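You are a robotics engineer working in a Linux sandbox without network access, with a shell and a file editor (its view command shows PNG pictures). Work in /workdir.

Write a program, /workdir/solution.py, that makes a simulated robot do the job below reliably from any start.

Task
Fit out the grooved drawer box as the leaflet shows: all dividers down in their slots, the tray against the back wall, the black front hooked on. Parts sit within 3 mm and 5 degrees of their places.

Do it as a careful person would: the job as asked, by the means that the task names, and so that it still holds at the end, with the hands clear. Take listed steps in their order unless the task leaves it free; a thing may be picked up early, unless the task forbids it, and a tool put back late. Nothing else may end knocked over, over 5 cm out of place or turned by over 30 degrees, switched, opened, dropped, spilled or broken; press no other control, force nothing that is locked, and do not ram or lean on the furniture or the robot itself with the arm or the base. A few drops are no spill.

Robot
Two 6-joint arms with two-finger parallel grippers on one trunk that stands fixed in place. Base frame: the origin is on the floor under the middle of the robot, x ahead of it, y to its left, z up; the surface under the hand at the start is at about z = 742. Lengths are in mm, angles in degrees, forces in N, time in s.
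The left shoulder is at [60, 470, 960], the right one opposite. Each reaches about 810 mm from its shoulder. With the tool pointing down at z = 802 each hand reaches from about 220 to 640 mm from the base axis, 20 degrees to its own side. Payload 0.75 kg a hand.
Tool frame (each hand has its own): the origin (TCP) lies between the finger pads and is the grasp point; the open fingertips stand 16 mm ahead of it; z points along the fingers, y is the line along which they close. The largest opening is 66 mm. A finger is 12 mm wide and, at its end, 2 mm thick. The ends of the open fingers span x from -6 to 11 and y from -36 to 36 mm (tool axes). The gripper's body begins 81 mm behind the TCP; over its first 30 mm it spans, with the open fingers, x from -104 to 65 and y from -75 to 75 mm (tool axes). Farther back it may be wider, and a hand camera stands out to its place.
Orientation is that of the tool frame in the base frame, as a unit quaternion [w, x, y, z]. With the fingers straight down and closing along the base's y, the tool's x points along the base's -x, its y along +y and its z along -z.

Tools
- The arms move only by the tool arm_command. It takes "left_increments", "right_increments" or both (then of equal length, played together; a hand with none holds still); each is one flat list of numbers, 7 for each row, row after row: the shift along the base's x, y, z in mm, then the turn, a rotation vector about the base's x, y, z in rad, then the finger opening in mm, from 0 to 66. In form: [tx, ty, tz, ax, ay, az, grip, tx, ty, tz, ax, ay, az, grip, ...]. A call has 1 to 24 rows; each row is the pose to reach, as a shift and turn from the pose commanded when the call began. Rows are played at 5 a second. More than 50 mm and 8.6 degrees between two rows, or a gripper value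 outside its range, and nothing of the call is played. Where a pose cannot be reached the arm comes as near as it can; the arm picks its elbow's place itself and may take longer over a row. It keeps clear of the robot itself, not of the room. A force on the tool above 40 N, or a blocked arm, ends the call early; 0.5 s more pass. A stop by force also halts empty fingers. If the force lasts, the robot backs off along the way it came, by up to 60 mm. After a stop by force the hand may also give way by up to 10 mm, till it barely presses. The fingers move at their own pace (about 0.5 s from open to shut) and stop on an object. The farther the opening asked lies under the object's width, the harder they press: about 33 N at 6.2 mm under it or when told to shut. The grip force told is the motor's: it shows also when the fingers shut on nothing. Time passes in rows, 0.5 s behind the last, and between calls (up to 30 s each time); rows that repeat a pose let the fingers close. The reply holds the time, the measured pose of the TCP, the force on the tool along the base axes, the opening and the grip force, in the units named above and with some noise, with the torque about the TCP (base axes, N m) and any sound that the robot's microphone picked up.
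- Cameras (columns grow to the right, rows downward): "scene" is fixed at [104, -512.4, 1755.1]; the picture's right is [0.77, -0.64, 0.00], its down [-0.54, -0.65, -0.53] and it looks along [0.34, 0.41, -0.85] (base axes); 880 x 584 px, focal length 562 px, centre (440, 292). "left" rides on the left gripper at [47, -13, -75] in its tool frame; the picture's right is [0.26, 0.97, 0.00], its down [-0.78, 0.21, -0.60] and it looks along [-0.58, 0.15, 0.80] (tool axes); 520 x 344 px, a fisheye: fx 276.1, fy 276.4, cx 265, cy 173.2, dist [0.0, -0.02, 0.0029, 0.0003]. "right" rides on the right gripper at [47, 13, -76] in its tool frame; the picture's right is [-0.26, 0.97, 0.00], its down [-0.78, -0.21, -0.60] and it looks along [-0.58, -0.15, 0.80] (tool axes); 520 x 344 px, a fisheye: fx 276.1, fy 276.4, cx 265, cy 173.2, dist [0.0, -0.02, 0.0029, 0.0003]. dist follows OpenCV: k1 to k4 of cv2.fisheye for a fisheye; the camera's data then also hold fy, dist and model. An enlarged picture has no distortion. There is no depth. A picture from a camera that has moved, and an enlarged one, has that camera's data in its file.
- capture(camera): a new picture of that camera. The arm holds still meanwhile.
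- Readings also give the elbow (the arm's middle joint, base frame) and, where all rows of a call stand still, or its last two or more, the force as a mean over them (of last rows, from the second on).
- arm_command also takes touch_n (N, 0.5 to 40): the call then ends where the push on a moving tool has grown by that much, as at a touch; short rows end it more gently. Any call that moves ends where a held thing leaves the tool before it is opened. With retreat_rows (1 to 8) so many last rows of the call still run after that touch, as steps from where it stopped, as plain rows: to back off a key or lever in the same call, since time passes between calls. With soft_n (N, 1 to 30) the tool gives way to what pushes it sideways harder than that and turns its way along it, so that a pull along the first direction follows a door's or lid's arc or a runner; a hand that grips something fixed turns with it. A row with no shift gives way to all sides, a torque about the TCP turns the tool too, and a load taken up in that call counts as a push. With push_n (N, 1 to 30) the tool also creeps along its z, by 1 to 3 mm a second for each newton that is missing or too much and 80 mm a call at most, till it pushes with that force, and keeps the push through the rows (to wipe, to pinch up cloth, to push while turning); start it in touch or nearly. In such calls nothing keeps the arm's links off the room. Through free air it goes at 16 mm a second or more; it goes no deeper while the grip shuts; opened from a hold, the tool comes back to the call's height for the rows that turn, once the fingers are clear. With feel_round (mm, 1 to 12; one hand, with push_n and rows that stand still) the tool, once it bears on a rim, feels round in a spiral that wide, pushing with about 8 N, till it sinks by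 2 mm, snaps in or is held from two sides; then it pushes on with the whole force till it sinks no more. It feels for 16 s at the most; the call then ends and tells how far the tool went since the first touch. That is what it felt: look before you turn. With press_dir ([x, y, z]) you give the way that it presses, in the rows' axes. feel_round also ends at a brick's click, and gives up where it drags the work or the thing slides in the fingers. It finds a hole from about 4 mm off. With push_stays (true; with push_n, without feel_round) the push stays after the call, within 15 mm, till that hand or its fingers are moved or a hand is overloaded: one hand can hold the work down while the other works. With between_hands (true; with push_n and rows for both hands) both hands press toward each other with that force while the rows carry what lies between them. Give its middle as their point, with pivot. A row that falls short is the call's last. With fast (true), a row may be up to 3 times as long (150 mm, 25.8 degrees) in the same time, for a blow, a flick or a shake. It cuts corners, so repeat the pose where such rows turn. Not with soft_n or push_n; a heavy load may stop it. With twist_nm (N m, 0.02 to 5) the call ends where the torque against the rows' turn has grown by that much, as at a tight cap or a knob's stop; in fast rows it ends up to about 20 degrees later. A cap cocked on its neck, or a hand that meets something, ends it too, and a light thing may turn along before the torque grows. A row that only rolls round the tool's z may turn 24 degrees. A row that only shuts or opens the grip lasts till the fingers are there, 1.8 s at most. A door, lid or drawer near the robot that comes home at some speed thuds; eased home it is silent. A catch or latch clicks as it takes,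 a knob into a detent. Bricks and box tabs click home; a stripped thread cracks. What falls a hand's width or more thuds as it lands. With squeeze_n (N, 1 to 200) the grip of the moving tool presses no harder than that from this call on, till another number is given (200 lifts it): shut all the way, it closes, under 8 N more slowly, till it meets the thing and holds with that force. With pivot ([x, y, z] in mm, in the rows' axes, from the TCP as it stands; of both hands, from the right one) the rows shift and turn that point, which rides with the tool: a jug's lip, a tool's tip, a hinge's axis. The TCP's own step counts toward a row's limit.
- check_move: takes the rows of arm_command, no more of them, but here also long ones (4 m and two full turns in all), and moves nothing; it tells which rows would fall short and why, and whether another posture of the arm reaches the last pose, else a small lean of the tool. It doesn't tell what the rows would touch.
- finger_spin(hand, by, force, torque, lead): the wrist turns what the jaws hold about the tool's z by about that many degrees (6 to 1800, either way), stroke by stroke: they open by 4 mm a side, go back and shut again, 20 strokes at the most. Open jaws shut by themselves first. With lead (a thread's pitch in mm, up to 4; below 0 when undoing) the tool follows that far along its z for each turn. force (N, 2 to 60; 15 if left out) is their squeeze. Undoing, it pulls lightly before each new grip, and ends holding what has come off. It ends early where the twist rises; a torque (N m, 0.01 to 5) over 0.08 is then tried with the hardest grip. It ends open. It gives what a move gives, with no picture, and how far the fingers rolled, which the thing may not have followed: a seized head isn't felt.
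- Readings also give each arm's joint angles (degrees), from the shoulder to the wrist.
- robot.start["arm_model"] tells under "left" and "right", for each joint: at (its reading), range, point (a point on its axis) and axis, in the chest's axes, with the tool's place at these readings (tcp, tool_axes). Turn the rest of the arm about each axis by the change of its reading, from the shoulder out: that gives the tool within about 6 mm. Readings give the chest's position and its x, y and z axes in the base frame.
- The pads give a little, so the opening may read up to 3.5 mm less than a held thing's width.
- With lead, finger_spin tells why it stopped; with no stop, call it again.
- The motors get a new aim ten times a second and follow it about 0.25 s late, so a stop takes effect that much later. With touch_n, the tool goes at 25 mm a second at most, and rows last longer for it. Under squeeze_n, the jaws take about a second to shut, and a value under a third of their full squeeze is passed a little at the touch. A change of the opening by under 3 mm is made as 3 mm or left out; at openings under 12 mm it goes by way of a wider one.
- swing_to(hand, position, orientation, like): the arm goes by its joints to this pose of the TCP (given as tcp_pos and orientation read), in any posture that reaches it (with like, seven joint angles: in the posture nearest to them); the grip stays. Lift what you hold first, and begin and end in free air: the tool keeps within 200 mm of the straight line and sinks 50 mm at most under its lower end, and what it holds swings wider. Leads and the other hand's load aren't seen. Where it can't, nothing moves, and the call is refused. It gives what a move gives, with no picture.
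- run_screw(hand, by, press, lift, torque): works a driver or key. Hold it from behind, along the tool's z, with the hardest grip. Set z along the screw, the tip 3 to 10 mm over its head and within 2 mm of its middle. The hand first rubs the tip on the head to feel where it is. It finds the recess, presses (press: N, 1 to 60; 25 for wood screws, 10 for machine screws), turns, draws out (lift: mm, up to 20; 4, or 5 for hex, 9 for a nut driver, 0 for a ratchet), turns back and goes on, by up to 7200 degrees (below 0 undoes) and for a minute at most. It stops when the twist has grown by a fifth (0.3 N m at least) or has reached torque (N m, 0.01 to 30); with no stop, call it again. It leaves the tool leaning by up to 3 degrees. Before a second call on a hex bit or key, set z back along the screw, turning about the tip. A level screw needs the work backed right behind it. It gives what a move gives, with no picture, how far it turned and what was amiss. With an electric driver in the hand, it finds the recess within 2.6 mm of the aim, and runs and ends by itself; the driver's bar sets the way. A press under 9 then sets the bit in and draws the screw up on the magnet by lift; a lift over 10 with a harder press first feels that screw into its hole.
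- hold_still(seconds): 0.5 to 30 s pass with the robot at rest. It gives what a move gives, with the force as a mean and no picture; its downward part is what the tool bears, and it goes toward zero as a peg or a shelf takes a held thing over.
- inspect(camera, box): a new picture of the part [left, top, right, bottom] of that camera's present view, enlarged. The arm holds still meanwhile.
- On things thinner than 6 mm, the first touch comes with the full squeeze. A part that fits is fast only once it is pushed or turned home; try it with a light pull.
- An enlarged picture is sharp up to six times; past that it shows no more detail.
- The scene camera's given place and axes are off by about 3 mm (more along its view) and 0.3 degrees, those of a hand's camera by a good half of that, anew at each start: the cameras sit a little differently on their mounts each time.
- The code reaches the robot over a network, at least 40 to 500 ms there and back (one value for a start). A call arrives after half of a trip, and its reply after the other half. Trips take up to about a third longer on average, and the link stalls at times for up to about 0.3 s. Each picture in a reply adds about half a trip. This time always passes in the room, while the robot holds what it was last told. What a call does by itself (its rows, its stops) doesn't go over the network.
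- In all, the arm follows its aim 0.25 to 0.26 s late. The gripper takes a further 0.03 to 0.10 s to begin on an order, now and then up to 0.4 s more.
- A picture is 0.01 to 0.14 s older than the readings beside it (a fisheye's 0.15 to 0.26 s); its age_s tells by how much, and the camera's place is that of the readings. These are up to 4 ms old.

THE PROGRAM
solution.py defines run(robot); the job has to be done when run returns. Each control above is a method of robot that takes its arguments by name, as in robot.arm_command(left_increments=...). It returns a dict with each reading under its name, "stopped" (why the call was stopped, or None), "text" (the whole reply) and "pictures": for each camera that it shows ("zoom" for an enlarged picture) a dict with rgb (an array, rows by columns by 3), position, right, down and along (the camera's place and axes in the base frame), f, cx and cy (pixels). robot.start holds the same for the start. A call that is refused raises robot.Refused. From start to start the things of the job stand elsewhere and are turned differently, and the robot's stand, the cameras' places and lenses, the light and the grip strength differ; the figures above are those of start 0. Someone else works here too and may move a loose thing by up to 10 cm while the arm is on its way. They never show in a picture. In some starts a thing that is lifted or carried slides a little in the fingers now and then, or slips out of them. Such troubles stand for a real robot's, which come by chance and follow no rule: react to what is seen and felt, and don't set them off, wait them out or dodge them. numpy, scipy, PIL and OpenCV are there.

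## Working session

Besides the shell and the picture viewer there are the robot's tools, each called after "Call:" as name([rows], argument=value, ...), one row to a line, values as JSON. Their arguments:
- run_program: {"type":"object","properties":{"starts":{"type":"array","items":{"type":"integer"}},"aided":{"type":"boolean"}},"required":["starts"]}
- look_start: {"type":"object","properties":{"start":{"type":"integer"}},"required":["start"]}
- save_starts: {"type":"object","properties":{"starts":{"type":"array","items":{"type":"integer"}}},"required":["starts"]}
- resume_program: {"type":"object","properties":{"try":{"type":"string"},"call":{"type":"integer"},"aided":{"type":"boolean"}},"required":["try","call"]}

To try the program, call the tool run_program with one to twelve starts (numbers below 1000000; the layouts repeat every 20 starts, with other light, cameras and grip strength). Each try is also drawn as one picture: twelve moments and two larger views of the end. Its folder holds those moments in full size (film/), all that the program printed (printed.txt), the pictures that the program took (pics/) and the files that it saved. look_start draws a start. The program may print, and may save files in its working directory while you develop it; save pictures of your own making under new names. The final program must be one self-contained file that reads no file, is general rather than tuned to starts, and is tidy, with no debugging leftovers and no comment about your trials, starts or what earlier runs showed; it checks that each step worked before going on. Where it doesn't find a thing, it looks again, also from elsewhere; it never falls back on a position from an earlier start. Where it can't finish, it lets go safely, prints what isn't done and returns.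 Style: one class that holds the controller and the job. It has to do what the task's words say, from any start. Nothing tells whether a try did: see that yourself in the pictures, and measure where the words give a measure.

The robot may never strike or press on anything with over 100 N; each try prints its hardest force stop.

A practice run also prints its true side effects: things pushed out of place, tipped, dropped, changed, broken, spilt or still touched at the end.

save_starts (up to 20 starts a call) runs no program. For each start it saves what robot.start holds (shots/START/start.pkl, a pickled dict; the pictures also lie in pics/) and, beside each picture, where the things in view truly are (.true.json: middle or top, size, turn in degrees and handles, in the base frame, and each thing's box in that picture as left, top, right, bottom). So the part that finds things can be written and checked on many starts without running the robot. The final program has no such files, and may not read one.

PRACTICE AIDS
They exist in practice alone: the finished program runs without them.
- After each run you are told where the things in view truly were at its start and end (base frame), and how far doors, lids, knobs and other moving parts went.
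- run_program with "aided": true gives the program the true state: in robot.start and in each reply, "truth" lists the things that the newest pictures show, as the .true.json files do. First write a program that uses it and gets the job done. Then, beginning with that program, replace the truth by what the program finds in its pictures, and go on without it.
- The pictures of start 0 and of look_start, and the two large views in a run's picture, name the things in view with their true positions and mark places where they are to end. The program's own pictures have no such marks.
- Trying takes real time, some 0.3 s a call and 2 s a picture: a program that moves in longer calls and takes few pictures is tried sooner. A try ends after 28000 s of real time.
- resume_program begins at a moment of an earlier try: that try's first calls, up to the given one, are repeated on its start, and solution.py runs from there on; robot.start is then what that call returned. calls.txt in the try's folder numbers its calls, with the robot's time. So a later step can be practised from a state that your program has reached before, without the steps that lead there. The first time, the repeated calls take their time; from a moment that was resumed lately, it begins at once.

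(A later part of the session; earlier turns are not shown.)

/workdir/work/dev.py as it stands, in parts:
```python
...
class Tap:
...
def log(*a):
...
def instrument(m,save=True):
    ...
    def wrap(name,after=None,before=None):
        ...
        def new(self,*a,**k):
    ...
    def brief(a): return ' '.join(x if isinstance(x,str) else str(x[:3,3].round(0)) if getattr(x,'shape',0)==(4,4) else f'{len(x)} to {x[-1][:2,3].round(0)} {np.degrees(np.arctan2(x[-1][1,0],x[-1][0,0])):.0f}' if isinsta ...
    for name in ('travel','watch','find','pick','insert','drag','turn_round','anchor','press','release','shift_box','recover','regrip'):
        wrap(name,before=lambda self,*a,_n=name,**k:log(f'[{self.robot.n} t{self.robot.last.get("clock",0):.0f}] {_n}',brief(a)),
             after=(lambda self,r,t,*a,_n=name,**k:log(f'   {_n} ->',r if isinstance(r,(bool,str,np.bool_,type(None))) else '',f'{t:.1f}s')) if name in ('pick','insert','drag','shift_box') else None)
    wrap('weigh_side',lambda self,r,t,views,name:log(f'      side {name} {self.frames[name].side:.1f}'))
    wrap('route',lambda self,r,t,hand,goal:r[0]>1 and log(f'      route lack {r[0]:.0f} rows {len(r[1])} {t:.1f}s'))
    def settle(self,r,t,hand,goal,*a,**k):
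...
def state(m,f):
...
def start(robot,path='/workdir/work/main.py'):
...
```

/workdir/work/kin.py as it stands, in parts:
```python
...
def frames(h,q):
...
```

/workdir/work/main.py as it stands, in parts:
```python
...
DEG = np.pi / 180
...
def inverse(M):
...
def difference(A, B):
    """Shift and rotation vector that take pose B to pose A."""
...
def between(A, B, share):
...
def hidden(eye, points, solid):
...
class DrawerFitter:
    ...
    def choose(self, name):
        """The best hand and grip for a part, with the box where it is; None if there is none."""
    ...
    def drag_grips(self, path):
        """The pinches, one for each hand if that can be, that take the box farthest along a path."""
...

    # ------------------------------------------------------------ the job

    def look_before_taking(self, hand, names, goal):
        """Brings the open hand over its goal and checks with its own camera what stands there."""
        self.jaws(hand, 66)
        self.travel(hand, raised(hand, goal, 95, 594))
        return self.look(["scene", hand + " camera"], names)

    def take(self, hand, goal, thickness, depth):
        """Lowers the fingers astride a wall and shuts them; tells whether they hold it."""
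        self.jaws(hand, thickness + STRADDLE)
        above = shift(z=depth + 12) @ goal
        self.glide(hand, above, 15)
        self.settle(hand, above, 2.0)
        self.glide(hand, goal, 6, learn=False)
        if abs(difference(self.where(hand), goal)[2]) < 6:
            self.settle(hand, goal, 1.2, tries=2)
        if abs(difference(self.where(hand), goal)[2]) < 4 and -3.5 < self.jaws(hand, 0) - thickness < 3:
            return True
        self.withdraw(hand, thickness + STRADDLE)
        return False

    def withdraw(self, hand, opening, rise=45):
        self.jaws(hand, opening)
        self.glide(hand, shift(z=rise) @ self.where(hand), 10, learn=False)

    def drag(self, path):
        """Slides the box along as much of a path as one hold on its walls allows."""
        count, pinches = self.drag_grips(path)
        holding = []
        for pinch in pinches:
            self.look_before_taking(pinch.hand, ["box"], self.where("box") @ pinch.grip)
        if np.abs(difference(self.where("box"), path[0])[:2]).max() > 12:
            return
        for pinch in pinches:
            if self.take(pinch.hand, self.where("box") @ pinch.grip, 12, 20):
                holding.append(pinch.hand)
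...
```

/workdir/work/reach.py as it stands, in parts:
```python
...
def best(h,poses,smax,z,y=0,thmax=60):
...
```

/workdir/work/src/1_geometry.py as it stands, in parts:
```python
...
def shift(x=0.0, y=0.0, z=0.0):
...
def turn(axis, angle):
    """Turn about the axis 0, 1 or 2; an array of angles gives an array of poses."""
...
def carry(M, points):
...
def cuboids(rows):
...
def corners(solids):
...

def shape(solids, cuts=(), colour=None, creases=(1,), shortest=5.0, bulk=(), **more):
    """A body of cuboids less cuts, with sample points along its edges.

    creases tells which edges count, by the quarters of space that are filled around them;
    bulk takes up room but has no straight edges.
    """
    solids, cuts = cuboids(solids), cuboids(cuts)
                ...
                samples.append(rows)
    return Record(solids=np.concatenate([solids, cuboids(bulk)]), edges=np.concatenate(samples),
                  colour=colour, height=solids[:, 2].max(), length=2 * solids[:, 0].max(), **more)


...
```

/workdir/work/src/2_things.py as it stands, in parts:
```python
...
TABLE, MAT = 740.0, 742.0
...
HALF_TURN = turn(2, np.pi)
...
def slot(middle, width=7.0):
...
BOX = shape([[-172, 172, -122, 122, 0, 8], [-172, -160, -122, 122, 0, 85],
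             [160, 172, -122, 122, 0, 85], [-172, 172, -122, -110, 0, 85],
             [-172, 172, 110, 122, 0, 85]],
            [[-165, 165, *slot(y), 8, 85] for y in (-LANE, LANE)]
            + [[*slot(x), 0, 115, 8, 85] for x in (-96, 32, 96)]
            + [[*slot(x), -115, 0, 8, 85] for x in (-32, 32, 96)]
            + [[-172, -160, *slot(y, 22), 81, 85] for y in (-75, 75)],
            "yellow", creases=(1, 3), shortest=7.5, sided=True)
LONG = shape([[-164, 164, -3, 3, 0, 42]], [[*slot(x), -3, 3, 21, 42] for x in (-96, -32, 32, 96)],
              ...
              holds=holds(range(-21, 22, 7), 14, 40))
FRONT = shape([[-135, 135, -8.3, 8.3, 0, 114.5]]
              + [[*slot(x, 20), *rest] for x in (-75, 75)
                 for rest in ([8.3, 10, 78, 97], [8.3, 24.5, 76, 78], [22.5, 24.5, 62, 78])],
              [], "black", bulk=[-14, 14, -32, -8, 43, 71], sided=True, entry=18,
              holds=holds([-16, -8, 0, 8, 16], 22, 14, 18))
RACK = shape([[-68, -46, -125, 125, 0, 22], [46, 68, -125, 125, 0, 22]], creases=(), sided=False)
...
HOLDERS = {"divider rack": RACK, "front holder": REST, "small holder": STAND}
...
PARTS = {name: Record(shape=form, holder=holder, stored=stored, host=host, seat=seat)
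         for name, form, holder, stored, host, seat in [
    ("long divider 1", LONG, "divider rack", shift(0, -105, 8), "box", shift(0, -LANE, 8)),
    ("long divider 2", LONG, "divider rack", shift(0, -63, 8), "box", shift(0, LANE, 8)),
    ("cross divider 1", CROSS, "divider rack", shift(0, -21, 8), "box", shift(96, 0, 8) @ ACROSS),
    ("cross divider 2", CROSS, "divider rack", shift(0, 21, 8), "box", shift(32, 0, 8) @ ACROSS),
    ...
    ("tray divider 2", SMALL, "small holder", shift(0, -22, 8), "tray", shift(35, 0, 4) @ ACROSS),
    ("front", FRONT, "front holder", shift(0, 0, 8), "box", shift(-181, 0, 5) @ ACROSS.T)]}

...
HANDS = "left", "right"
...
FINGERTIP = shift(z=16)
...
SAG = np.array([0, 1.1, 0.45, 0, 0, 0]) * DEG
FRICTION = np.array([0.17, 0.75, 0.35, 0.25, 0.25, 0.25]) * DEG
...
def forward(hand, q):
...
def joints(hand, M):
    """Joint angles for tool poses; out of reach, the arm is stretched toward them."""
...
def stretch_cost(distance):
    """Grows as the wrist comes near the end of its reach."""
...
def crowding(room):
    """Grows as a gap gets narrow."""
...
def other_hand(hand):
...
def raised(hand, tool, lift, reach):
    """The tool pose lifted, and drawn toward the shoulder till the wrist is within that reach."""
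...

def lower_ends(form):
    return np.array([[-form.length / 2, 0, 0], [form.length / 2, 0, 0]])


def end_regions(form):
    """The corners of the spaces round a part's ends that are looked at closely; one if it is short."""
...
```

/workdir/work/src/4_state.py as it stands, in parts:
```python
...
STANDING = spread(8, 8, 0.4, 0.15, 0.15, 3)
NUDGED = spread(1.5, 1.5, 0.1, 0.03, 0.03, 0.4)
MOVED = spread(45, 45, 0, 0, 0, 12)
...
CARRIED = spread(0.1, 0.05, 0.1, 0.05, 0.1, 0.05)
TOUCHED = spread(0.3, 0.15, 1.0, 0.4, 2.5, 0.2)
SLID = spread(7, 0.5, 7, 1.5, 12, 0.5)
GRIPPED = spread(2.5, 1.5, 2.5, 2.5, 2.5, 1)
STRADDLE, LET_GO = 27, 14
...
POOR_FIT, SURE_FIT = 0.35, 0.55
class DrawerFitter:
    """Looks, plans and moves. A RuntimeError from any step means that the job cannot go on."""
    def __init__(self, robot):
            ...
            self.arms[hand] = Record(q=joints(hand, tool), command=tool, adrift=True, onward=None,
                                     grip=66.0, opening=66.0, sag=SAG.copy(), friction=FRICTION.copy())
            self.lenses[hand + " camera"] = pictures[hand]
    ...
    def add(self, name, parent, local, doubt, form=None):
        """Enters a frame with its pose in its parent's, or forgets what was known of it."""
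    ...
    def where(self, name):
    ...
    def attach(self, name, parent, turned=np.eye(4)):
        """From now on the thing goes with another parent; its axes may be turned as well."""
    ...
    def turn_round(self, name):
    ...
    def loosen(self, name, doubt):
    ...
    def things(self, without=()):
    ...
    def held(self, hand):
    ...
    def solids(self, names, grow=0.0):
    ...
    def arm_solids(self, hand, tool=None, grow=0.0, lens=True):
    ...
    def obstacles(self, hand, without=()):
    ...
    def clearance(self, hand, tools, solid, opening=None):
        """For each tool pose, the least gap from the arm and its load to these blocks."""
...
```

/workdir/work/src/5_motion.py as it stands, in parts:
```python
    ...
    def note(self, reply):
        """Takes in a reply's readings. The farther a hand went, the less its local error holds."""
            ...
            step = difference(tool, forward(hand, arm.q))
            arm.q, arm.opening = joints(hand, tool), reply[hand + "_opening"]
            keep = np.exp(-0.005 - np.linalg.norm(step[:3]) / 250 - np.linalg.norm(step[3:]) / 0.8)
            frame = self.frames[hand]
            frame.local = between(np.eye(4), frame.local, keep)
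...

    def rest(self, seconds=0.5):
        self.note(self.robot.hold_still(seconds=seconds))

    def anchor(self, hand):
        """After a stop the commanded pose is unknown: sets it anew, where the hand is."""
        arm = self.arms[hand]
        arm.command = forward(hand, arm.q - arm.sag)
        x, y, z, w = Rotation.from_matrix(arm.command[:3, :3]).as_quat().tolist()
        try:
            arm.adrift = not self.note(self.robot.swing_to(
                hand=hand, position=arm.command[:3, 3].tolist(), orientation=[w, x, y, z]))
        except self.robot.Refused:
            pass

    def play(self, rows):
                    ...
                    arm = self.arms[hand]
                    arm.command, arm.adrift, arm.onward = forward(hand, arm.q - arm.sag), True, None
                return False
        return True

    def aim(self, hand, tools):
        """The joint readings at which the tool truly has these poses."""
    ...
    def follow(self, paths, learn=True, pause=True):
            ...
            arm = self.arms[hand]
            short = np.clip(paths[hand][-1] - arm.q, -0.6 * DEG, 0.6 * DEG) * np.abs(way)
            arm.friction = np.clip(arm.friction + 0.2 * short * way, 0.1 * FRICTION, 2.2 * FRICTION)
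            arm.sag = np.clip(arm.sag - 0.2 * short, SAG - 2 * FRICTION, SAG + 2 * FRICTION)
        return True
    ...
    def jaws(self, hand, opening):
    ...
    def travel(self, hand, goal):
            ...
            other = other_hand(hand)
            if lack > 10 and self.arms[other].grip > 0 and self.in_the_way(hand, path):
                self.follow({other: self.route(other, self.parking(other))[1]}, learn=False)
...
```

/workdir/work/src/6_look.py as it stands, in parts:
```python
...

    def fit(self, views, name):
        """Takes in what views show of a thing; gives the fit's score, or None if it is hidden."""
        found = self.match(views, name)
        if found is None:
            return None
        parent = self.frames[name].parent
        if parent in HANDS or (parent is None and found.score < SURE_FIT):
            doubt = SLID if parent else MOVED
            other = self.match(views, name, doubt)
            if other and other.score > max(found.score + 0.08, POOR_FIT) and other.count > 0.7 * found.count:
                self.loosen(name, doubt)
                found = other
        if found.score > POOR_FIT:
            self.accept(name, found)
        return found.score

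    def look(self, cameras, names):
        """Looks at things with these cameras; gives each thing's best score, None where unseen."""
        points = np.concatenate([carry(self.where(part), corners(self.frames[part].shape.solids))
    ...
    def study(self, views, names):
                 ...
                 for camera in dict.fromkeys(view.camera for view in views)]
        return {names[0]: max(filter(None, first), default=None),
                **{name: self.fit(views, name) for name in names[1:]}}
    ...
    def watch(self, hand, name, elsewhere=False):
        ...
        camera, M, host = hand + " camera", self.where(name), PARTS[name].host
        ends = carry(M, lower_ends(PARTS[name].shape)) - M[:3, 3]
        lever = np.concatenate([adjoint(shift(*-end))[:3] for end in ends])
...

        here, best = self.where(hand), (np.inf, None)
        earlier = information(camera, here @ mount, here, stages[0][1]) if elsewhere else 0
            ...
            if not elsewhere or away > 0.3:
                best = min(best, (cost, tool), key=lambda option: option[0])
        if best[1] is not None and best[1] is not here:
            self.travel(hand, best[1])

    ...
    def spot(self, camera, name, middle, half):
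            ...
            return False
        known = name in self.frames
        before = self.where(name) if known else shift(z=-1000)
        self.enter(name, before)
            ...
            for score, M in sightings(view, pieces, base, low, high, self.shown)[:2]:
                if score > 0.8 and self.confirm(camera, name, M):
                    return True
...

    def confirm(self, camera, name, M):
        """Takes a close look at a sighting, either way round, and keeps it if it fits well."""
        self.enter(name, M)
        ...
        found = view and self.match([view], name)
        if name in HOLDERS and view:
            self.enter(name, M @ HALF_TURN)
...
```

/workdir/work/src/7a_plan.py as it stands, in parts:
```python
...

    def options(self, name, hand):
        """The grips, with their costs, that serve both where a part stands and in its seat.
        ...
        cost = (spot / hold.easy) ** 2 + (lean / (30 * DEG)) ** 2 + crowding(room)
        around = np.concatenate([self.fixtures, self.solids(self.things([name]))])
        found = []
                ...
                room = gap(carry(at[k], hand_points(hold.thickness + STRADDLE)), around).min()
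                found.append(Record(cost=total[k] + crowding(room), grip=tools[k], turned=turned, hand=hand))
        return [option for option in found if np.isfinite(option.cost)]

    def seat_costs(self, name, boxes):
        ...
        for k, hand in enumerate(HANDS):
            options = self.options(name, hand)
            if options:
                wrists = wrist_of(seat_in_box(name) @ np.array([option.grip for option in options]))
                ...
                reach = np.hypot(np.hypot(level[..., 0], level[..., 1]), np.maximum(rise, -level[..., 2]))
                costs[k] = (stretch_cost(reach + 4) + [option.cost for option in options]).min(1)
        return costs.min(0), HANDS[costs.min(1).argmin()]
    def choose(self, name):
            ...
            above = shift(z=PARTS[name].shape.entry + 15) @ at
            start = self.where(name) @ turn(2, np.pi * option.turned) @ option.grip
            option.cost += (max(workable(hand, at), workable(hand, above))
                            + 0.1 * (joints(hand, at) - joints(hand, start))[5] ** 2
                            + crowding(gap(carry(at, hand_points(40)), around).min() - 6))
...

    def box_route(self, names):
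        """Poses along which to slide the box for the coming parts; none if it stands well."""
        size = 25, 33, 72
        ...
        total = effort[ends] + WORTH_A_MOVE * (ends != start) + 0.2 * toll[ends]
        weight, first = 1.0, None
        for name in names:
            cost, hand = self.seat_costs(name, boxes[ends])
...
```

```bash
cd /workdir/work; python3 - <<'E'
import re
def sub(path,old,new,count=1):
    s=open(path).read(); assert old in s,(path,old); open(path,'w').write(s.replace(old,new,count))
T='src/2_things.py'
sub(T,'''FRONT = shape([[-135, 135, -8.3, 8.3, 0, 114.5]]
              + [[*slot(x, 20), *rest] for x in (-75, 75)
                 for rest in ([8.3, 10, 78, 97], [8.3, 24.5, 76, 78], [22.5, 24.5, 62, 78])],
              [], "black", bulk=[-14, 14, -32, -8, 43, 71], sided=True, entry=18,
              holds=holds([-16, -8, 0, 8, 16], 22, 14, 18))''','''FRONT = shape([[-135, 135, -8.3, 8.3, 0, 115]]
              + [[*slot(x, 20.4), *rest] for x in (-75, 75)
                 for rest in ([8.3, 10.3, 82, 101.5], [8.3, 25.5, 79, 82], [22.5, 25.5, 64, 82])],
              [], "black", bulk=[-14, 14, -29, -8, 43, 71], tip=(75, 22.5, 64), sided=True, entry=19,
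              holds=holds([-16, -8, 0, 8, 16], 22, 14, 18))''')
sub(T,'shift(-181, 0, 5)','shift(-181.6, 0, 2)')
sub(T,'''def lower_ends(form):
    return np.array([[-form.length / 2, 0, 0], [form.length / 2, 0, 0]])


''','')
G='src/1_geometry.py'
sub(G,'shortest=5.0, bulk=(), **more):','shortest=5.0, bulk=(), tip=None, **more):')
sub(G,'''    bulk takes up room but has no straight edges.
''','''    bulk takes up room but has no straight edges; tip is one of the two points that go in first,
    if these are not the lower corners.
''')
sub(G,'''    return Record(solids=np.concatenate([solids, cuboids(bulk)]), edges=np.concatenate(samples),
                  colour=colour, height=solids[:, 2].max(), length=2 * solids[:, 0].max(), **more)''',
'''    tips = np.multiply(tip or (solids[:, 0].max(), 0, 0), [[-1, 1, 1], [1, 1, 1]])
    return Record(solids=np.concatenate([solids, cuboids(bulk)]), edges=np.concatenate(samples),
                  colour=colour, height=solids[:, 2].max(), tips=tips, **more)''')
sub('src/6_look.py','lower_ends(PARTS[name].shape)','PARTS[name].shape.tips')
P='src/7a_plan.py'
sub(P,'def options(self, name, hand):','def options(self, name, hand, ignored=()):')
sub(P,'self.solids(self.things([name]))])','self.solids(self.things([name, *ignored]))])')
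sub(P,'''                found.append(Record(cost=total[k] + crowding(room), grip=tools[k], turned=turned, hand=hand))''',
'''                found.append(Record(cost=total[k] + crowding(room), grip=tools[k], turned=turned,
                                    hand=hand, start=at[k]))''')
sub(P,'options = self.options(name, hand)\n            if options:','options = self.options(name, hand, ["box", *self.done])\n            if options:')
sub(P,'''                costs[k] = (stretch_cost(reach + 4) + [option.cost for option in options]).min(1)''',
'''                cost = stretch_cost(reach + 4) + [option.cost for option in options]
                if self.frames[name].parent not in ("box", "tray"):
                    tips = np.array([option.start @ FINGERTIP for option in options])[:, :3, 3]
                    local = np.float32(carry(np.linalg.inv(boxes), tips))
                    outside = np.linalg.norm(np.maximum(np.abs(local[..., :2]) - (172, 122), 0), axis=-1)
                    below = BOX.height - local[..., 2]
                    cost += np.where(below > 0, crowding(outside - 0.5 * below - 18), 0)
                costs[k] = cost.min(1)''')
sub(P,'''            start = self.where(name) @ turn(2, np.pi * option.turned) @ option.grip
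''','')
sub(P,'joints(hand, start))[5]','joints(hand, option.start))[5]')
sub(P,'def box_route(self, names):\n        """Poses along which to slide the box for the coming parts; none if it stands well."""',
 'def box_route(self, names, must_move=False):\n        """Poses along which to slide the box for the coming parts; none if it stands well."""')
sub(P,'''        weight, first = 1.0, None
''','''        total[must_move & (effort[ends] < 0.2)] = np.inf
        weight, first = 1.0, None
''')
E
python3 dev.py; python3 t3.py 2 9 12 17 | cut -c1-260
```

```text
2 (559,-80,-76) >2h(427,28,-176)r12 lL0/0:0.1 lL12/-20:1.0 cL0/0:0.0 cL-14/0:0.1 sL21/0:0.7 >2h(451,4,-106)r12 sL-28/10:0.3 >2h(439,-80,-66)r26 tR8/-10:0.2 tR0/0:0.1 tR0/0:0.1 fR0/-30:1.1 17s
9 (445,-35,-90) >2h(373,37,-110)r19 lL0/0:0.2 lL0/10:0.4 cL0/20:0.5 cL-14/0:0.1 sL21/0:0.7 sL21/0:0.1 tR0/0:0.1 tR7/0:0.1 tR0/0:0.0 >2h(361,-47,-80)r6 fR0/-50:4.6 12s
12 (550,35,60) >2h(442,95,80)r25 lL0/-10:0.4 lL0/0:0.2 cL0/0:0.0 cL0/0:0.0 sL-28/10:0.3 sL28/0:0.7 >2h(442,-73,-0)r6 tR0/-20:0.7 tR0/40:2.2 tR0/20:1.0 fR0/0:0.1 14s
17 (459,-69,-55) >2h(375,-9,-105)r-12 lL0/0:0.2 lL-12/20:0.9 cL-56/20:1.8 cL0/20:0.5 sL21/0:0.7 sL-28/0:0.2 >2h(411,-93,-65)r28 tR0/0:0.7 tR7/-20:0.8 tR0/0:0.2 fR0/-20:0.5 14s
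```

```bash
cd /workdir/work; cat > ed.py <<'E'
def sub(path,old,new,count=1):
    path='/workdir/work/src/'+path
    s=open(path).read(); assert old in s,(path,old); open(path,'w').write(s.replace(old,new,count))
def fn(path,name,new):
    """replaces the method or function of that name"""
    import re
    path='/workdir/work/src/'+path; s=open(path).read()
    m=re.search(r'^( *)def '+name+r'\(.*?(?=^\1(?:def |# ---|@|class )|^(?:def |class |# ---)|\Z)',s,re.M|re.S); assert m,name
    old=m.group(0); tail=old[len(old.rstrip('\n')):]
    open(path,'w').write(s.replace(old,new.strip('\n')+tail if new else ''))
E
python3 - <<'E'
from ed import *
M='5_motion.py'
sub(M,'''            arm.q, arm.opening = joints(hand, tool), reply[hand + "_opening"]
''','''            arm.q, arm.opening = joints(hand, tool), reply[hand + "_opening"]
            arm.posture = reply[hand + "_joint angles"]
''')
sub('4_state.py','''grip=66.0, opening=66.0, sag=SAG.copy(), friction=FRICTION.copy())''','''posture=robot.start[hand + "_joint angles"], grip=66.0,
                                     opening=66.0, sag=SAG.copy(), friction=FRICTION.copy())''')
fn(M,'rest','''
    def rest(self, seconds=0.5):
        self.note(self.robot.hold_still(seconds=seconds))
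        self.check_loads()

    def check_loads(self):
        """Fingers that have shut on a part have lost it: that interrupts the step at hand."""
        for hand, arm in self.arms.items():
            name = self.held(hand)
            if name and arm.opening < 2:
                self.attach(name, None)
                raise InterruptedError(f"the {name} slipped out of the fingers")
''')
sub(M,'''hand=hand, position=arm.command[:3, 3].tolist(), orientation=[w, x, y, z]))''','''hand=hand, position=arm.command[:3, 3].tolist(), orientation=[w, x, y, z], like=arm.posture))''')
sub(M,'''arm.command, arm.adrift, arm.onward = forward(hand, arm.q - arm.sag), True, None
                return False
        return True''','''arm.command, arm.adrift, arm.onward = forward(hand, arm.q - arm.sag), True, None
                self.rest()
                return False
            self.check_loads()
        return True''')
sub(M,'''            arm = self.arms[hand]
            way, idle, rows[hand]''','''            arm = self.arms[hand]
            if arm.adrift:
                self.anchor(hand)
            way, idle, rows[hand]''')
sub(M,'''            short = np.clip(paths[hand][-1] - arm.q, -0.6 * DEG, 0.6 * DEG) * np.abs(way)
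            arm.friction = np.clip(arm.friction + 0.2 * short * way, 0.1 * FRICTION, 2.2 * FRICTION)
            arm.sag = np.clip(arm.sag - 0.2 * short, SAG - 2 * FRICTION, SAG + 2 * FRICTION)''',
'''            short = (paths[hand][-1] - arm.q) * np.abs(way)
            usual = np.clip(short, -0.35 * DEG, 0.35 * DEG)
            arm.friction = np.clip(arm.friction + 0.15 * usual * way, 0.4 * FRICTION, 2 * FRICTION)
            arm.sag = np.clip(arm.sag - 0.2 * usual - 0.8 * (short - usual),
                              SAG - 2 * FRICTION, SAG + 2.5 * FRICTION)''')
fn(M,'travel','''
    def travel(self, hand, goal, make_way=True):
        """Takes the hand through free air to a pose; an empty other hand makes way."""
        other = other_hand(hand)
        for _ in range(3):
            path = self.route(hand, goal)[1]
            gaps = self.clearance(hand, np.array([forward(hand, q) for q in path]), self.arm_solids(other))
            if make_way and self.arms[other].grip > 0 and min(gaps[-1], gaps.min() + max(43 - gaps[0], 0)) < 40:
                self.travel(other, self.parking(other), make_way=False)
                path = self.route(hand, goal)[1]
            if self.follow({hand: path}, learn=False):
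                if np.abs(self.arms[hand].q - path[-1]).max() < 4 * DEG:
                    return True
                self.arms[hand].adrift = True
        return False
''')
fn(M,'in_the_way','')
L='6_look.py'
fn(L,'fit','''
    def fit(self, views, name):
        """Takes in what views show of a thing; gives the fit's score, or 0 if it is hidden."""
        found = self.match(views, name)
        if found is None:
            return 0
        parent = self.frames[name].parent
        if parent in HANDS or found.score < SURE_FIT:
            doubt = SLID if parent else MOVED
            other = self.match(views, name, doubt)
            if other and other.score > max(found.score + 0.08, POOR_FIT) and other.count > 0.7 * found.count:
                self.loosen(name, doubt)
                found = other
        if found.score > POOR_FIT:
            self.accept(name, found)
        return found.score
''')
sub(L,'gives each thing\'s best score, None where unseen','gives each thing\'s best score')
sub(L,'max(filter(None, first), default=None)','max(first, default=0)')
sub(L,'here, best = self.where(hand), (np.inf, None)','here, ranked = self.where(hand), []')
sub(L,'''                best = min(best, (cost, tool), key=lambda option: option[0])
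        if best[1] is not None and best[1] is not here:
            self.travel(hand, best[1])''','''                ranked.append((cost, tool))
        for _, tool in sorted(ranked, key=lambda option: option[0])[:8]:
            if tool is here or self.route(hand, tool)[0] < 10 and self.travel(hand, tool, make_way=False):
                return''')
sub(L,'''                if score > 0.8 and self.confirm(camera, name, M):''','''                if known and M[:2, 0] @ before[:2, 0] < 0:
                    M = M @ HALF_TURN
                if score > 0.8 and self.confirm(camera, name, M, either_way=not known):''')
sub(L,'def confirm(self, camera, name, M):\n        """Takes a close look at a sighting, either way round, and keeps it if it fits well."""',
 'def confirm(self, camera, name, M, either_way):\n        """Takes a close look at a sighting and keeps it if it fits well."""')
sub(L,'if name in HOLDERS and view:','if name in HOLDERS and view and either_way:')
sub(L,'''        known = name in self.frames
''','''        known = name in self.frames and self.where(name)[2, 3] > 0
''')
open('src/7b_job.py','w').write('''
    # ------------------------------------------------------------ taking hold

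    def supports(self, name):
        """What a thing stands in, from the table up, and the thing itself."""
        parent = self.frames[name].parent
        return [*self.supports(parent), name] if parent else [name]

    def has_stayed(self, name, before, limit):
        change = difference(self.where(name), before)
        return np.linalg.norm(change[:3]) < limit and np.linalg.norm(change[3:]) < limit / 150

    def approach(self, hand, name, grip, make_way=True):
        """Brings the open hand over a grip and looks; tells whether the thing is where it was."""
        before, names = self.where(name), self.supports(name)
        self.jaws(hand, 66)
        if not self.travel(hand, raised(hand, before @ grip, 95, 594), make_way):
            return False
        if self.look(["scene", hand + " camera"], names)[names[0]] < POOR_FIT:
            self.find(names[0], self.where(names[0])[:2, 3], (130, 130))
            return False
        return self.has_stayed(name, before, 15)

    def take(self, hand, name, grip, hold):
        """Lowers the fingers astride a wall and shuts them; tells whether they hold it."""
        before, lift = self.where(name), shift(z=hold.depth + 12)
        self.jaws(hand, hold.thickness + STRADDLE)
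        self.glide(hand, lift @ before @ grip, 15)
        self.look([hand + " camera"], self.supports(name))
        if self.has_stayed(name, before, 10):
            goal = self.where(name) @ grip
            self.settle(hand, lift @ goal, 2.0)
            self.glide(hand, goal, 6, learn=False)
            if abs(difference(self.where(hand), goal)[2]) < 7:
                self.settle(hand, goal, 1.2, tries=2)
            if abs(difference(self.where(hand), goal)[2]) < 4 and -3.5 < self.jaws(hand, 0) - hold.thickness < 3:
                return True
        self.withdraw(hand, hold.thickness + STRADDLE)
        return False

    def withdraw(self, hand, opening, rise=45):
        self.jaws(hand, opening)
        self.glide(hand, shift(z=rise) @ self.where(hand), 10, learn=False)

    def drag(self, path):
        """Slides the box along as much of a path as one hold on its walls allows."""
        count, pinches = self.drag_grips(path)
        hands = [pinch.hand for pinch in pinches]
        if not all(self.approach(pinch.hand, "box", pinch.grip, pinch is pinches[0]) for pinch in pinches):
            return
        if all(self.take(pinch.hand, "box", pinch.grip, BOX.holds) for pinch in pinches):
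            grip = {hand: inverse(self.where("box")) @ self.where(hand) for hand in hands}
            path = [self.where("box"), *path[1:count]]
            poses = np.array([between(a, b, share) for a, b in zip(path, path[1:]) for share in (0.5, 1)])
            self.follow({hand: self.aim(hand, shift(z=-1) @ poses @ grip[hand]) for hand in hands}, learn=False)
            M = between(*[self.where(hand) @ inverse(grip[hand]) for hand in (hands[0], hands[-1])], 0.5)
            self.add("box", None, shift(*M[:2, 3], MAT) @ turn(2, np.arctan2(M[1, 0], M[0, 0])), STANDING)
        holding = [hand for hand in hands if self.arms[hand].grip == 0]
        for hand in holding:
            self.jaws(hand, BOX.holds.thickness + STRADDLE)
        for hand in holding:
            self.withdraw(hand, BOX.holds.thickness + STRADDLE, 60)
        self.jaws(hands[0], 66)
        if self.look(["scene", hands[0] + " camera"], ["box"])["box"] < POOR_FIT:
            self.find("box", self.where("box")[:2, 3], (130, 130))

    def shift_box(self, name):
        """Slides the box till this part, and the next ones if possible, can be put in."""
        coming = [name] + [part for part in PARTS if part != name and part not in self.done]
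        for attempt in range(7):
            reachable = self.choose(name) is not None
            path = self.box_route(coming, must_move=not reachable)
            if not path or reachable and attempt > 2:
                return
            self.drag(path)

    def pick(self, name):
        """Takes hold of a part; gives the hand, or None if that failed."""
        option = self.choose(name)
        if option is None:
            return None
        hand, grip = option.hand, option.grip.copy()
        if option.turned:
            self.turn_round(name)
        if not (self.approach(hand, name, grip) and self.take(hand, name, grip, PARTS[name].shape.holds)):
            return None
        grip[[0, 2], 3] = (inverse(self.where(name)) @ self.where(hand))[[0, 2], 3]
        self.add(name, hand, inverse(grip), np.zeros((6, 6)))
        self.loosen(name, GRIPPED)
        return hand

    # ------------------------------------------------------------ fitting

    def ends(self, name):
        """How far the two tips of a part are from their seats: along, across and above."""
        plan = PARTS[name]
        tips = plan.shape.tips
        return carry(inverse(self.where(plan.host) @ plan.seat) @ self.where(name), tips) - tips

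    def is_seated(self, name):
        off = self.ends(name)
        return off[:, 2].max() < 2 and np.linalg.norm(off.mean(0)) < 2.4

    def observe(self, name, hand, touched=False):
        """Looks closely at a part and at what it goes into, and tells whether both were made out.

        A touch may have shifted either.
        """
        names = [*self.supports(PARTS[name].host), name]
        cameras = [other_hand(hand) + " camera", "scene"]
        self.loosen(name, TOUCHED if touched else CARRIED)
        for host in names[:-1] if touched else ():
            self.loosen(host, NUDGED)
        scores = self.look_closely(cameras, names)
        if scores["box"] < SURE_FIT or scores[name] < POOR_FIT:
            scores = self.look(cameras, names)
        if scores["box"] < POOR_FIT:
            self.find("box", self.where("box")[:2, 3], (130, 130))
        return min(scores["box"], scores[name]) > POOR_FIT

    def oversee(self, name, hand, elsewhere=False):
        """Has the free hand take up a good viewpoint and look; tries others if the part is not made out."""
        for attempt in range(3):
            self.watch(other_hand(hand), name, elsewhere or attempt > 0)
            self.look([other_hand(hand) + " camera"], ["box", name])
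            if self.observe(name, hand):
                return True
        return False

    def carrying(self, name, height, aside=(0.0, 0.0)):
        """The tool's pose that puts a held part so far above and beside its seat."""
        plan = PARTS[name]
        return self.where(plan.host) @ plan.seat @ shift(*aside, height) @ inverse(self.frames[name].local)

    def hover(self, name, hand, aside):
        """Brings a held part level and close over the rim, by sight."""
        rim = PARTS[name].shape.entry
        for attempt in range(6):
            off = self.ends(name) - [*aside, rim]
            low = off[:, 2].min()
            if low > 2 and np.abs(off[:, :2]).max() < 2.5 + attempt / 2 and off[:, 2].max() < 14:
                return
            if low < 2:
                self.glide(hand, shift(z=11 - low) @ self.where(hand), 5)
            self.glide(hand, self.carrying(name, rim + 10, aside))
            self.observe(name, hand, touched=low < 2)

    def pass_level(self, name, hand, level, aside):
        """Runs up to a height till the readings show the part true over its slots, then goes on down."""
        def path(heights):
            return {hand: self.aim(hand, np.array([self.carrying(name, level + h, aside) for h in heights]))}

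        for attempt in range(10):
            self.arms[hand].onward = None
            self.follow(path([9, 12, 12, 9, 6.5, 4]), pause=False)
            miss = np.abs(self.ends(name)[:, :2] - aside).max(0)
            if (miss < np.multiply((0.4, 0.8), 1 + attempt / 8)).all():
                break
        self.follow(path([1.5, -1, -3.5, -6, -8]), learn=False)

    def lower(self, name, hand, aside):
        """Takes a held part down to its seat, step by step.

        An end that lags rubs or rests on something: the part is then levelled, led a little farther
        from that end's wall, and run up to that height again.
        """
        rim, lean, setbacks, before = PARTS[name].shape.entry, 0.0, 0, np.inf
        while setbacks < 8:
            heights = self.ends(name)[:, 2]
            top, lag = heights.max(), heights[1] - heights[0]
            if top < min(2 + 0.5 * setbacks, 3.5):
                return True
            if top < min(rim - 3, before - 2) and abs(lag) < 3.5:
                step = 7 if top > rim - 7 else 16
                self.glide(hand, self.carrying(name, top - step if top > step + 3 else -2, (lean, aside)),
                           3, learn=False)
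            else:
                if top < rim + 2:
                    setbacks += 1
                    lean = (np.clip(lean - 0.4 * np.sign(lag), -1.2, 1.2) if abs(lag) > 2
                            else (0, 0, 0.5, -0.5)[setbacks % 4])
                    self.glide(hand, self.carrying(name, top + 2, (lean, aside)), 3, learn=False)
                    if top > rim - 6 or setbacks % 2 == 0:
                        self.oversee(name, hand, elsewhere=True)
                elif np.isfinite(before):
                    setbacks += 1
                if top > rim - 6:
                    top = rim
                    self.hover(name, hand, (lean, aside))
                self.pass_level(name, hand, top, (lean, aside))
            before = top
            self.observe(name, hand, touched=True)
        return False

    def insert(self, name, hand):
        """Carries a part over its seat, unless it is there, puts it in and lets go."""
        plan = PARTS[name]
        form = plan.shape
        aside = -5.0 if name == "tray" else 0.0
        if np.abs(self.ends(name)[:, :2]).max() > 25:
            self.glide(hand, shift(z=60) @ self.where(hand))
            self.travel(hand, self.carrying(name, form.entry + 30, (0, -12 if name == "front" else aside)))
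        if not self.oversee(name, hand):
            raise RuntimeError(f"the {name} cannot be made out in the hand")
        if self.ends(name)[:, 2].min() > form.entry:
            self.hover(name, hand, (0, aside))
            if len(self.visible("scene", self.where("scene"), name)) < 0.12 * len(form.edges):
                self.oversee(name, hand, elsewhere=True)
        if not self.lower(name, hand, aside) and self.ends(name)[:, 2].max() > form.entry - 8:
            return
        if name == "tray":
            self.glide(hand, self.carrying(name, 0, (0, 3)), 3, learn=False)
            self.observe(name, hand, touched=True)
        self.attach(name, plan.host)
        self.withdraw(hand, form.holds.thickness + LET_GO, 70)
        if not (self.observe(name, hand, touched=True) and self.is_seated(name)):
            self.oversee(name, hand, elsewhere=True)

    def place(self, name):
        """Fetches a part and fits it, till it is seen to sit in its place."""
        for _ in range(8):
            try:
                hand = self.frames[name].parent
                if hand not in HANDS:
                    self.shift_box(name)
                    hand = self.pick(name)
                if hand:
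                    self.insert(name, hand)
            except InterruptedError as trouble:
                print(trouble)
                self.recover(name)
            if self.frames[name].parent == PARTS[name].host and self.is_seated(name):
                self.done.append(name)
                return
        raise RuntimeError(f"the {name} did not go in")

    def recover(self, name):
        raise RuntimeError(f"the {name} was lost")
''')
open('src/8_end.py','w').write('''
    # ------------------------------------------------------------ the job

    def survey(self):
        for hand in HANDS:
            self.park(hand)
        for name in "box", "divider rack", "front holder", "tray", "small holder":
            self.find(name)
        self.find_limits()

    def review(self):
        """Looks once more at the parts that can still be reached, and refits any that has shifted."""
        for name in "tray", "front":
            self.oversee(name, "right")
            if not self.is_seated(name):
                self.done.remove(name)
                self.place(name)

    def work(self):
        try:
            self.survey()
            for name in PARTS:
                self.place(name)
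            self.review()
        except (RuntimeError, self.robot.Refused) as trouble:
            print(f"Stopped: {trouble}.")
        for hand in HANDS:
            if not self.held(hand):
                self.park(hand)
        missing = [name for name in PARTS if name not in self.done]
        print("Not fitted: " + ", ".join(missing) if missing else "All parts are fitted.")


def run(robot):
    DrawerFitter(robot).work()
''')
sub('2_things.py','''"yellow", creases=(1, 3), shortest=7.5, sided=True)''','''"yellow", creases=(1, 3), shortest=7.5, sided=True, holds=holds([], 20, 0, 12))''')
s=open('dev.py').read()
s=s.replace("('travel','watch','find','pick','insert','drag','turn_round','anchor','press','release','shift_box','recover','regrip')","('travel','watch','find','pick','insert','drag','anchor','place','recover','review','hover','pass_level')")
s=s.replace("if name in ('pick','insert','drag','shift_box')","if name in ('pick','insert','drag')")
s=s.replace("""wrap('route',lambda self,r,t,hand,goal:r[0]>1 and log(f'      route lack {r[0]:.0f} rows {len(r[1])} {t:.1f}s'))""",
"""def rt(self,r,t,hand,goal):
        if r[0]>5:
            T=np.array([self.frames[hand+' base'].local@m.forward(hand,q+self.frames[hand+' joints'].local) for q in r[1]]); g=self.clearance(hand,T,self.obstacles(hand))
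            log(f'      route lack {r[0]:.0f} rows {len(r[1])} gaps {g[0]:.0f} {g.min():.0f}@{g.argmin()} {g[-1]:.0f}')
    wrap('route',rt)""")
open('dev.py','w').write(s)
E
python3 dev.py; cat > sol_dev.py <<'E'
import sys; sys.path.insert(0,'/workdir/work')
import dev, numpy as np
def run(robot):
    m,f=dev.start(robot)
    def recover(name):
        dev.log('LOST',name,f.where(name)[:3,3].round(0),f.robot.last['text'][:300])
        p=f.where(name)[:3,3].copy(); p[2]=770
        f.robot.capture(camera='scene')
        raise RuntimeError('lost '+name)
    f.recover=recover
    try: f.work()
    finally: dev.state(m,f)
E
cp sol_dev.py ../solution.py; python3 -m pyflakes main.py 2>&1 | head
```

```text
python3.13: No module named pyflakes
```

Call:
run_program(starts=[42,49,51,52], aided=true)

```text
start 42: the program ran to its end; ended at 758 s after 394 calls; force stops 0; side effects: none; picture: runs/018_start42/film.png
truly, at the start (base frame, mm): grooved drawer box middle [559.0, -80.0, 784.0], turned -76.0 degrees; long divider middle [527.0, 211.0, 769.0], turned -15.0 degrees; cross divider middle [549.0, 292.0, 769.0], turned -15.0 degrees; short divider middle [571.0, 373.0, 769.0], turned -15.0 degrees; long divider middle [538.0, 252.0, 769.0], turned -15.0 degrees; cross divider middle [560.0, 333.0, 769.0], turned -15.0 degrees; short divider middle [582.0, 414.0, 769.0], turned -15.0 degrees; top tray middle [640.0, -490.0, 755.0], turned -112.0 degrees; tray divider middle [429.0, -440.0, 761.0], turned 22.0 degrees; tray divider middle [445.0, -481.0, 761.0], turned 22.0 degrees; hook-on drawer front middle [479.0, -335.0, 805.0], turned -84.0 degrees; front holder middle [479.0, -336.0, 754.0], turned -84.0 degrees; divider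 holder middle [554.0, 313.0, 751.0], turned -105.0 degrees
truly, at the end (base frame, mm): grooved drawer box middle [505.0, 4.0, 784.0], turned -122.0 degrees; long divider middle [474.0, 23.0, 771.0], turned -122.0 degrees; cross divider middle [455.0, -79.0, 771.0], turned -32.0 degrees; short divider middle [575.0, 385.0, 769.0], turned -17.0 degrees; long divider middle [536.0, -16.0, 771.0], turned -122.0 degrees; cross divider middle [558.0, 346.0, 769.0], turned -17.0 degrees; short divider middle [587.0, 425.0, 769.0], turned -17.0 degrees; top tray middle [640.0, -490.0, 755.0], turned -112.0 degrees; tray divider middle [429.0, -440.0, 761.0], turned 22.0 degrees; tray divider middle [445.0, -481.0, 761.0], turned 22.0 degrees; hook-on drawer front middle [479.0, -335.0, 805.0], turned -84.0 degrees
truly, parts that move: white mailer left front ear turns from 90 (shut) to 0 (open) degrees: -0 at the start, -0 to -0 on the way, -0 at the end; white mailer left inner wall turns from 90 (shut) to 0 (open) degrees: 0 at the start, 0 to 0 on the way, 0 at the end; white mailer left wall top turns from 90 (shut) to 0 (open) degrees: 0 at the start, 0 to 0 on the way, 0 at the end; white mailer left outer wall turns from 90 (shut) to 0 (open) degrees: 0 at the start, 0 to 0 on the way, 0 at the end
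the cross divider 2 slipped out of the fingers
Stopped: lost cross divider 2.
Not fitted: cross divider 2, short divider 1, short divider 2, tray, tray divider 1, tray divider 2, front

start 49: the program ran to its end; ended at 965 s after 557 calls; force stops 0; side effects: none; picture: runs/018_start49/film.png
truly, at the start (base frame, mm): grooved drawer box middle [445.0, -35.0, 784.0], turned -90.0 degrees; long divider middle [508.0, 235.0, 769.0], turned -6.0 degrees; cross divider middle [518.0, 319.0, 769.0], turned -6.0 degrees; short divider middle [527.0, 402.0, 769.0], turned -6.0 degrees; long divider middle [513.0, 277.0, 769.0], turned -6.0 degrees; cross divider middle [523.0, 361.0, 769.0], turned -6.0 degrees; short divider middle [532.0, 444.0, 769.0], turned -6.0 degrees; top tray middle [538.0, -448.0, 755.0], turned -113.0 degrees; tray divider middle [323.0, -362.0, 761.0], turned 3.0 degrees; tray divider middle [325.0, -406.0, 761.0], turned 3.0 degrees; hook-on drawer front middle [432.0, -273.0, 805.0], turned -92.0 degrees; front holder middle [432.0, -274.0, 754.0], turned -92.0 degrees; small holder middle [324.0, -384.0, 747.0], turned -87.0 degrees; drawer leaflet middle [709.0, -90.0, 873.0], turned -90.0 degrees
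truly, at the end (base frame, mm): grooved drawer box middle [357.0, 10.0, 784.0], turned -100.0 degrees; long divider middle [320.0, 16.0, 771.0], turned -100.0 degrees; cross divider middle [340.0, -85.0, 771.0], turned -10.0 degrees; short divider middle [323.0, 48.0, 771.0], turned 170.0 degrees; long divider middle [393.0, 4.0, 771.0], turned -100.0 degrees; cross divider middle [351.0, -21.0, 771.0], turned -10.0 degrees; short divider middle [414.0, 97.0, 771.0], turned -10.0 degrees; top tray middle [338.0, -93.0, 807.0], turned -100.0 degrees; tray divider middle [323.0, -362.0, 761.0], turned 3.0 degrees; tray divider middle [325.0, -406.0, 761.0], turned 3.0 degrees; hook-on drawer front middle [433.0, -216.0, 805.0], turned -92.0 degrees; spare hinge pack middle [420.0, -635.0, 750.0], turned -10.0 degrees; small holder middle [324.0, -384.0, 747.0], turned -87.0 degrees; white mailer left inner wall middle [400.0, -746.0, 741.0], turned to 0.0 degrees (shut 90.0, open 0.0); white mailer left wall top middle [400.0, -780.0, 741.0], turned to 0.0 degrees (shut 90.0, open 0.0); white mailer left front ear middle [303.0, -820.0, 741.0], turned to -0.0 degrees (shut 90.0, open 0.0)
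truly, parts that move: white mailer left inner wall turns from 90 (shut) to 0 (open) degrees: 0 at the start, 0 to 0 on the way, 0 at the end; white mailer left wall top turns from 90 (shut) to 0 (open) degrees: 0 at the start, 0 to 0 on the way, 0 at the end; white mailer left front ear turns from 90 (shut) to 0 (open) degrees: -0 at the start, -0 to -0 on the way, -0 at the end
Stopped: the small holder was not found.
Not fitted: tray divider 1, tray divider 2, front

start 51: the program ran to its end; ended at 1528 s after 870 calls; force stops 0; side effects: none; picture: runs/018_start51/film.png
truly, at the start (base frame, mm): grooved drawer box middle [476.0, -121.0, 784.0], turned -86.0 degrees; long divider middle [447.0, 155.0, 769.0], turned 14.0 degrees; cross divider middle [427.0, 236.0, 769.0], turned 14.0 degrees; short divider middle [407.0, 318.0, 769.0], turned 14.0 degrees; long divider middle [437.0, 195.0, 769.0], turned 14.0 degrees; cross divider middle [417.0, 277.0, 769.0], turned 14.0 degrees; short divider middle [397.0, 358.0, 769.0], turned 14.0 degrees; top tray middle [540.0, -530.0, 755.0], turned -108.0 degrees; tray divider middle [299.0, -539.0, 761.0], turned 36.0 degrees; tray divider middle [325.0, -574.0, 761.0], turned 36.0 degrees; hook-on drawer front middle [442.0, -386.0, 805.0], turned -88.0 degrees; divider holder middle [422.0, 257.0, 751.0], turned -76.0 degrees; front holder middle [442.0, -387.0, 754.0], turned -88.0 degrees
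truly, at the end (base frame, mm): grooved drawer box middle [417.0, -89.0, 784.0], turned 119.0 degrees; long divider middle [450.0, -71.0, 771.0], turned -61.0 degrees; cross divider middle [371.0, -4.0, 771.0], turned -151.0 degrees; short divider middle [469.0, -98.0, 771.0], turned 29.0 degrees; long divider middle [385.0, -106.0, 771.0], turned -61.0 degrees; cross divider middle [402.0, -61.0, 771.0], turned -151.0 degrees; short divider middle [428.0, -193.0, 771.0], turned -151.0 degrees; top tray middle [367.0, 3.0, 807.0], turned -61.0 degrees; tray divider middle [336.0, -13.0, 809.0], turned 119.0 degrees; tray divider middle [397.0, 20.0, 809.0], turned 119.0 degrees; hook-on drawer front middle [505.0, -249.0, 801.0], turned 119.0 degrees; small holder middle [313.0, -557.0, 747.0], turned -54.0 degrees; spare hinge pack middle [420.0, -735.0, 750.0], turned -10.0 degrees; front holder middle [442.0, -387.0, 754.0], turned -88.0 degrees; white mailer left inner wall middle [400.0, -846.0, 741.0], turned to 0.0 degrees (shut 90.0, open 0.0); white mailer left wall top middle [400.0, -880.0, 741.0], turned to 0.0 degrees (shut 90.0, open 0.0)
truly, parts that move: white mailer left inner wall turns from 90 (shut) to 0 (open) degrees: 0 at the start, 0 to 0 on the way, 0 at the end; white mailer left wall top turns from 90 (shut) to 0 (open) degrees: 0 at the start, 0 to 0 on the way, 0 at the end
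All parts are fitted.

start 52: the program ran to its end; ended at 3404 s after 1890 calls; force stops 0; side effects: none; picture: runs/018_start52/film.png
truly, at the start (base frame, mm): grooved drawer box middle [550.0, 35.0, 784.0], turned 60.0 degrees; long divider middle [572.0, 319.0, 769.0], turned 5.0 degrees; cross divider middle [565.0, 403.0, 769.0], turned 5.0 degrees; short divider middle [558.0, 486.0, 769.0], turned 5.0 degrees; long divider middle [568.0, 361.0, 769.0], turned 5.0 degrees; cross divider middle [562.0, 445.0, 769.0], turned 5.0 degrees; short divider middle [555.0, 528.0, 769.0], turned 5.0 degrees; top tray middle [593.0, -394.0, 755.0], turned -91.0 degrees; tray divider middle [405.0, -358.0, 761.0], turned 3.0 degrees; tray divider middle [408.0, -402.0, 761.0], turned 3.0 degrees; hook-on drawer front middle [489.0, -236.0, 805.0], turned -88.0 degrees; front holder middle [489.0, -237.0, 754.0], turned -88.0 degrees; divider holder middle [563.0, 424.0, 751.0], turned -85.0 degrees; small holder middle [406.0, -380.0, 747.0], turned -87.0 degrees
truly, at the end (base frame, mm): grooved drawer box middle [418.0, -23.0, 784.0], turned -165.0 degrees; long divider middle [409.0, 13.0, 771.0], turned -165.0 degrees; cross divider middle [326.0, -47.0, 771.0], turned 105.0 degrees; short divider middle [438.0, 25.0, 771.0], turned 105.0 degrees; long divider middle [427.0, -58.0, 771.0], turned -165.0 degrees; cross divider middle [387.0, -30.0, 771.0], turned 105.0 degrees; short divider middle [521.0, -36.0, 771.0], turned -75.0 degrees; top tray middle [316.0, -48.0, 807.0], turned 15.0 degrees; tray divider middle [325.0, -82.0, 809.0], turned 15.0 degrees; tray divider middle [307.0, -15.0, 809.0], turned 15.0 degrees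; hook-on drawer front middle [489.0, -236.0, 805.0], turned -88.0 degrees; small holder middle [406.0, -380.0, 747.0], turned -87.0 degrees; spare hinge pack middle [520.0, -585.0, 750.0], turned -10.0 degrees; white mailer left front ear middle [403.0, -770.0, 741.0], turned to -0.0 degrees (shut 90.0, open 0.0); white mailer left inner wall middle [500.0, -696.0, 741.0], turned to 0.0 degrees (shut 90.0, open 0.0); white mailer left wall top middle [500.0, -730.0, 741.0], turned to 0.0 degrees (shut 90.0, open 0.0)
truly, parts that move: white mailer left inner wall turns from 90 (shut) to 0 (open) degrees: 0 at the start, 0 to 0 on the way, 0 at the end; white mailer left front ear turns from 90 (shut) to 0 (open) degrees: -0 at the start, -0 to -0 on the way, -0 at the end; white mailer left wall top turns from 90 (shut) to 0 (open) degrees: 0 at the start, 0 to 0 on the way, 0 at the end
Stopped: the front did not go in.
Not fitted: front
```

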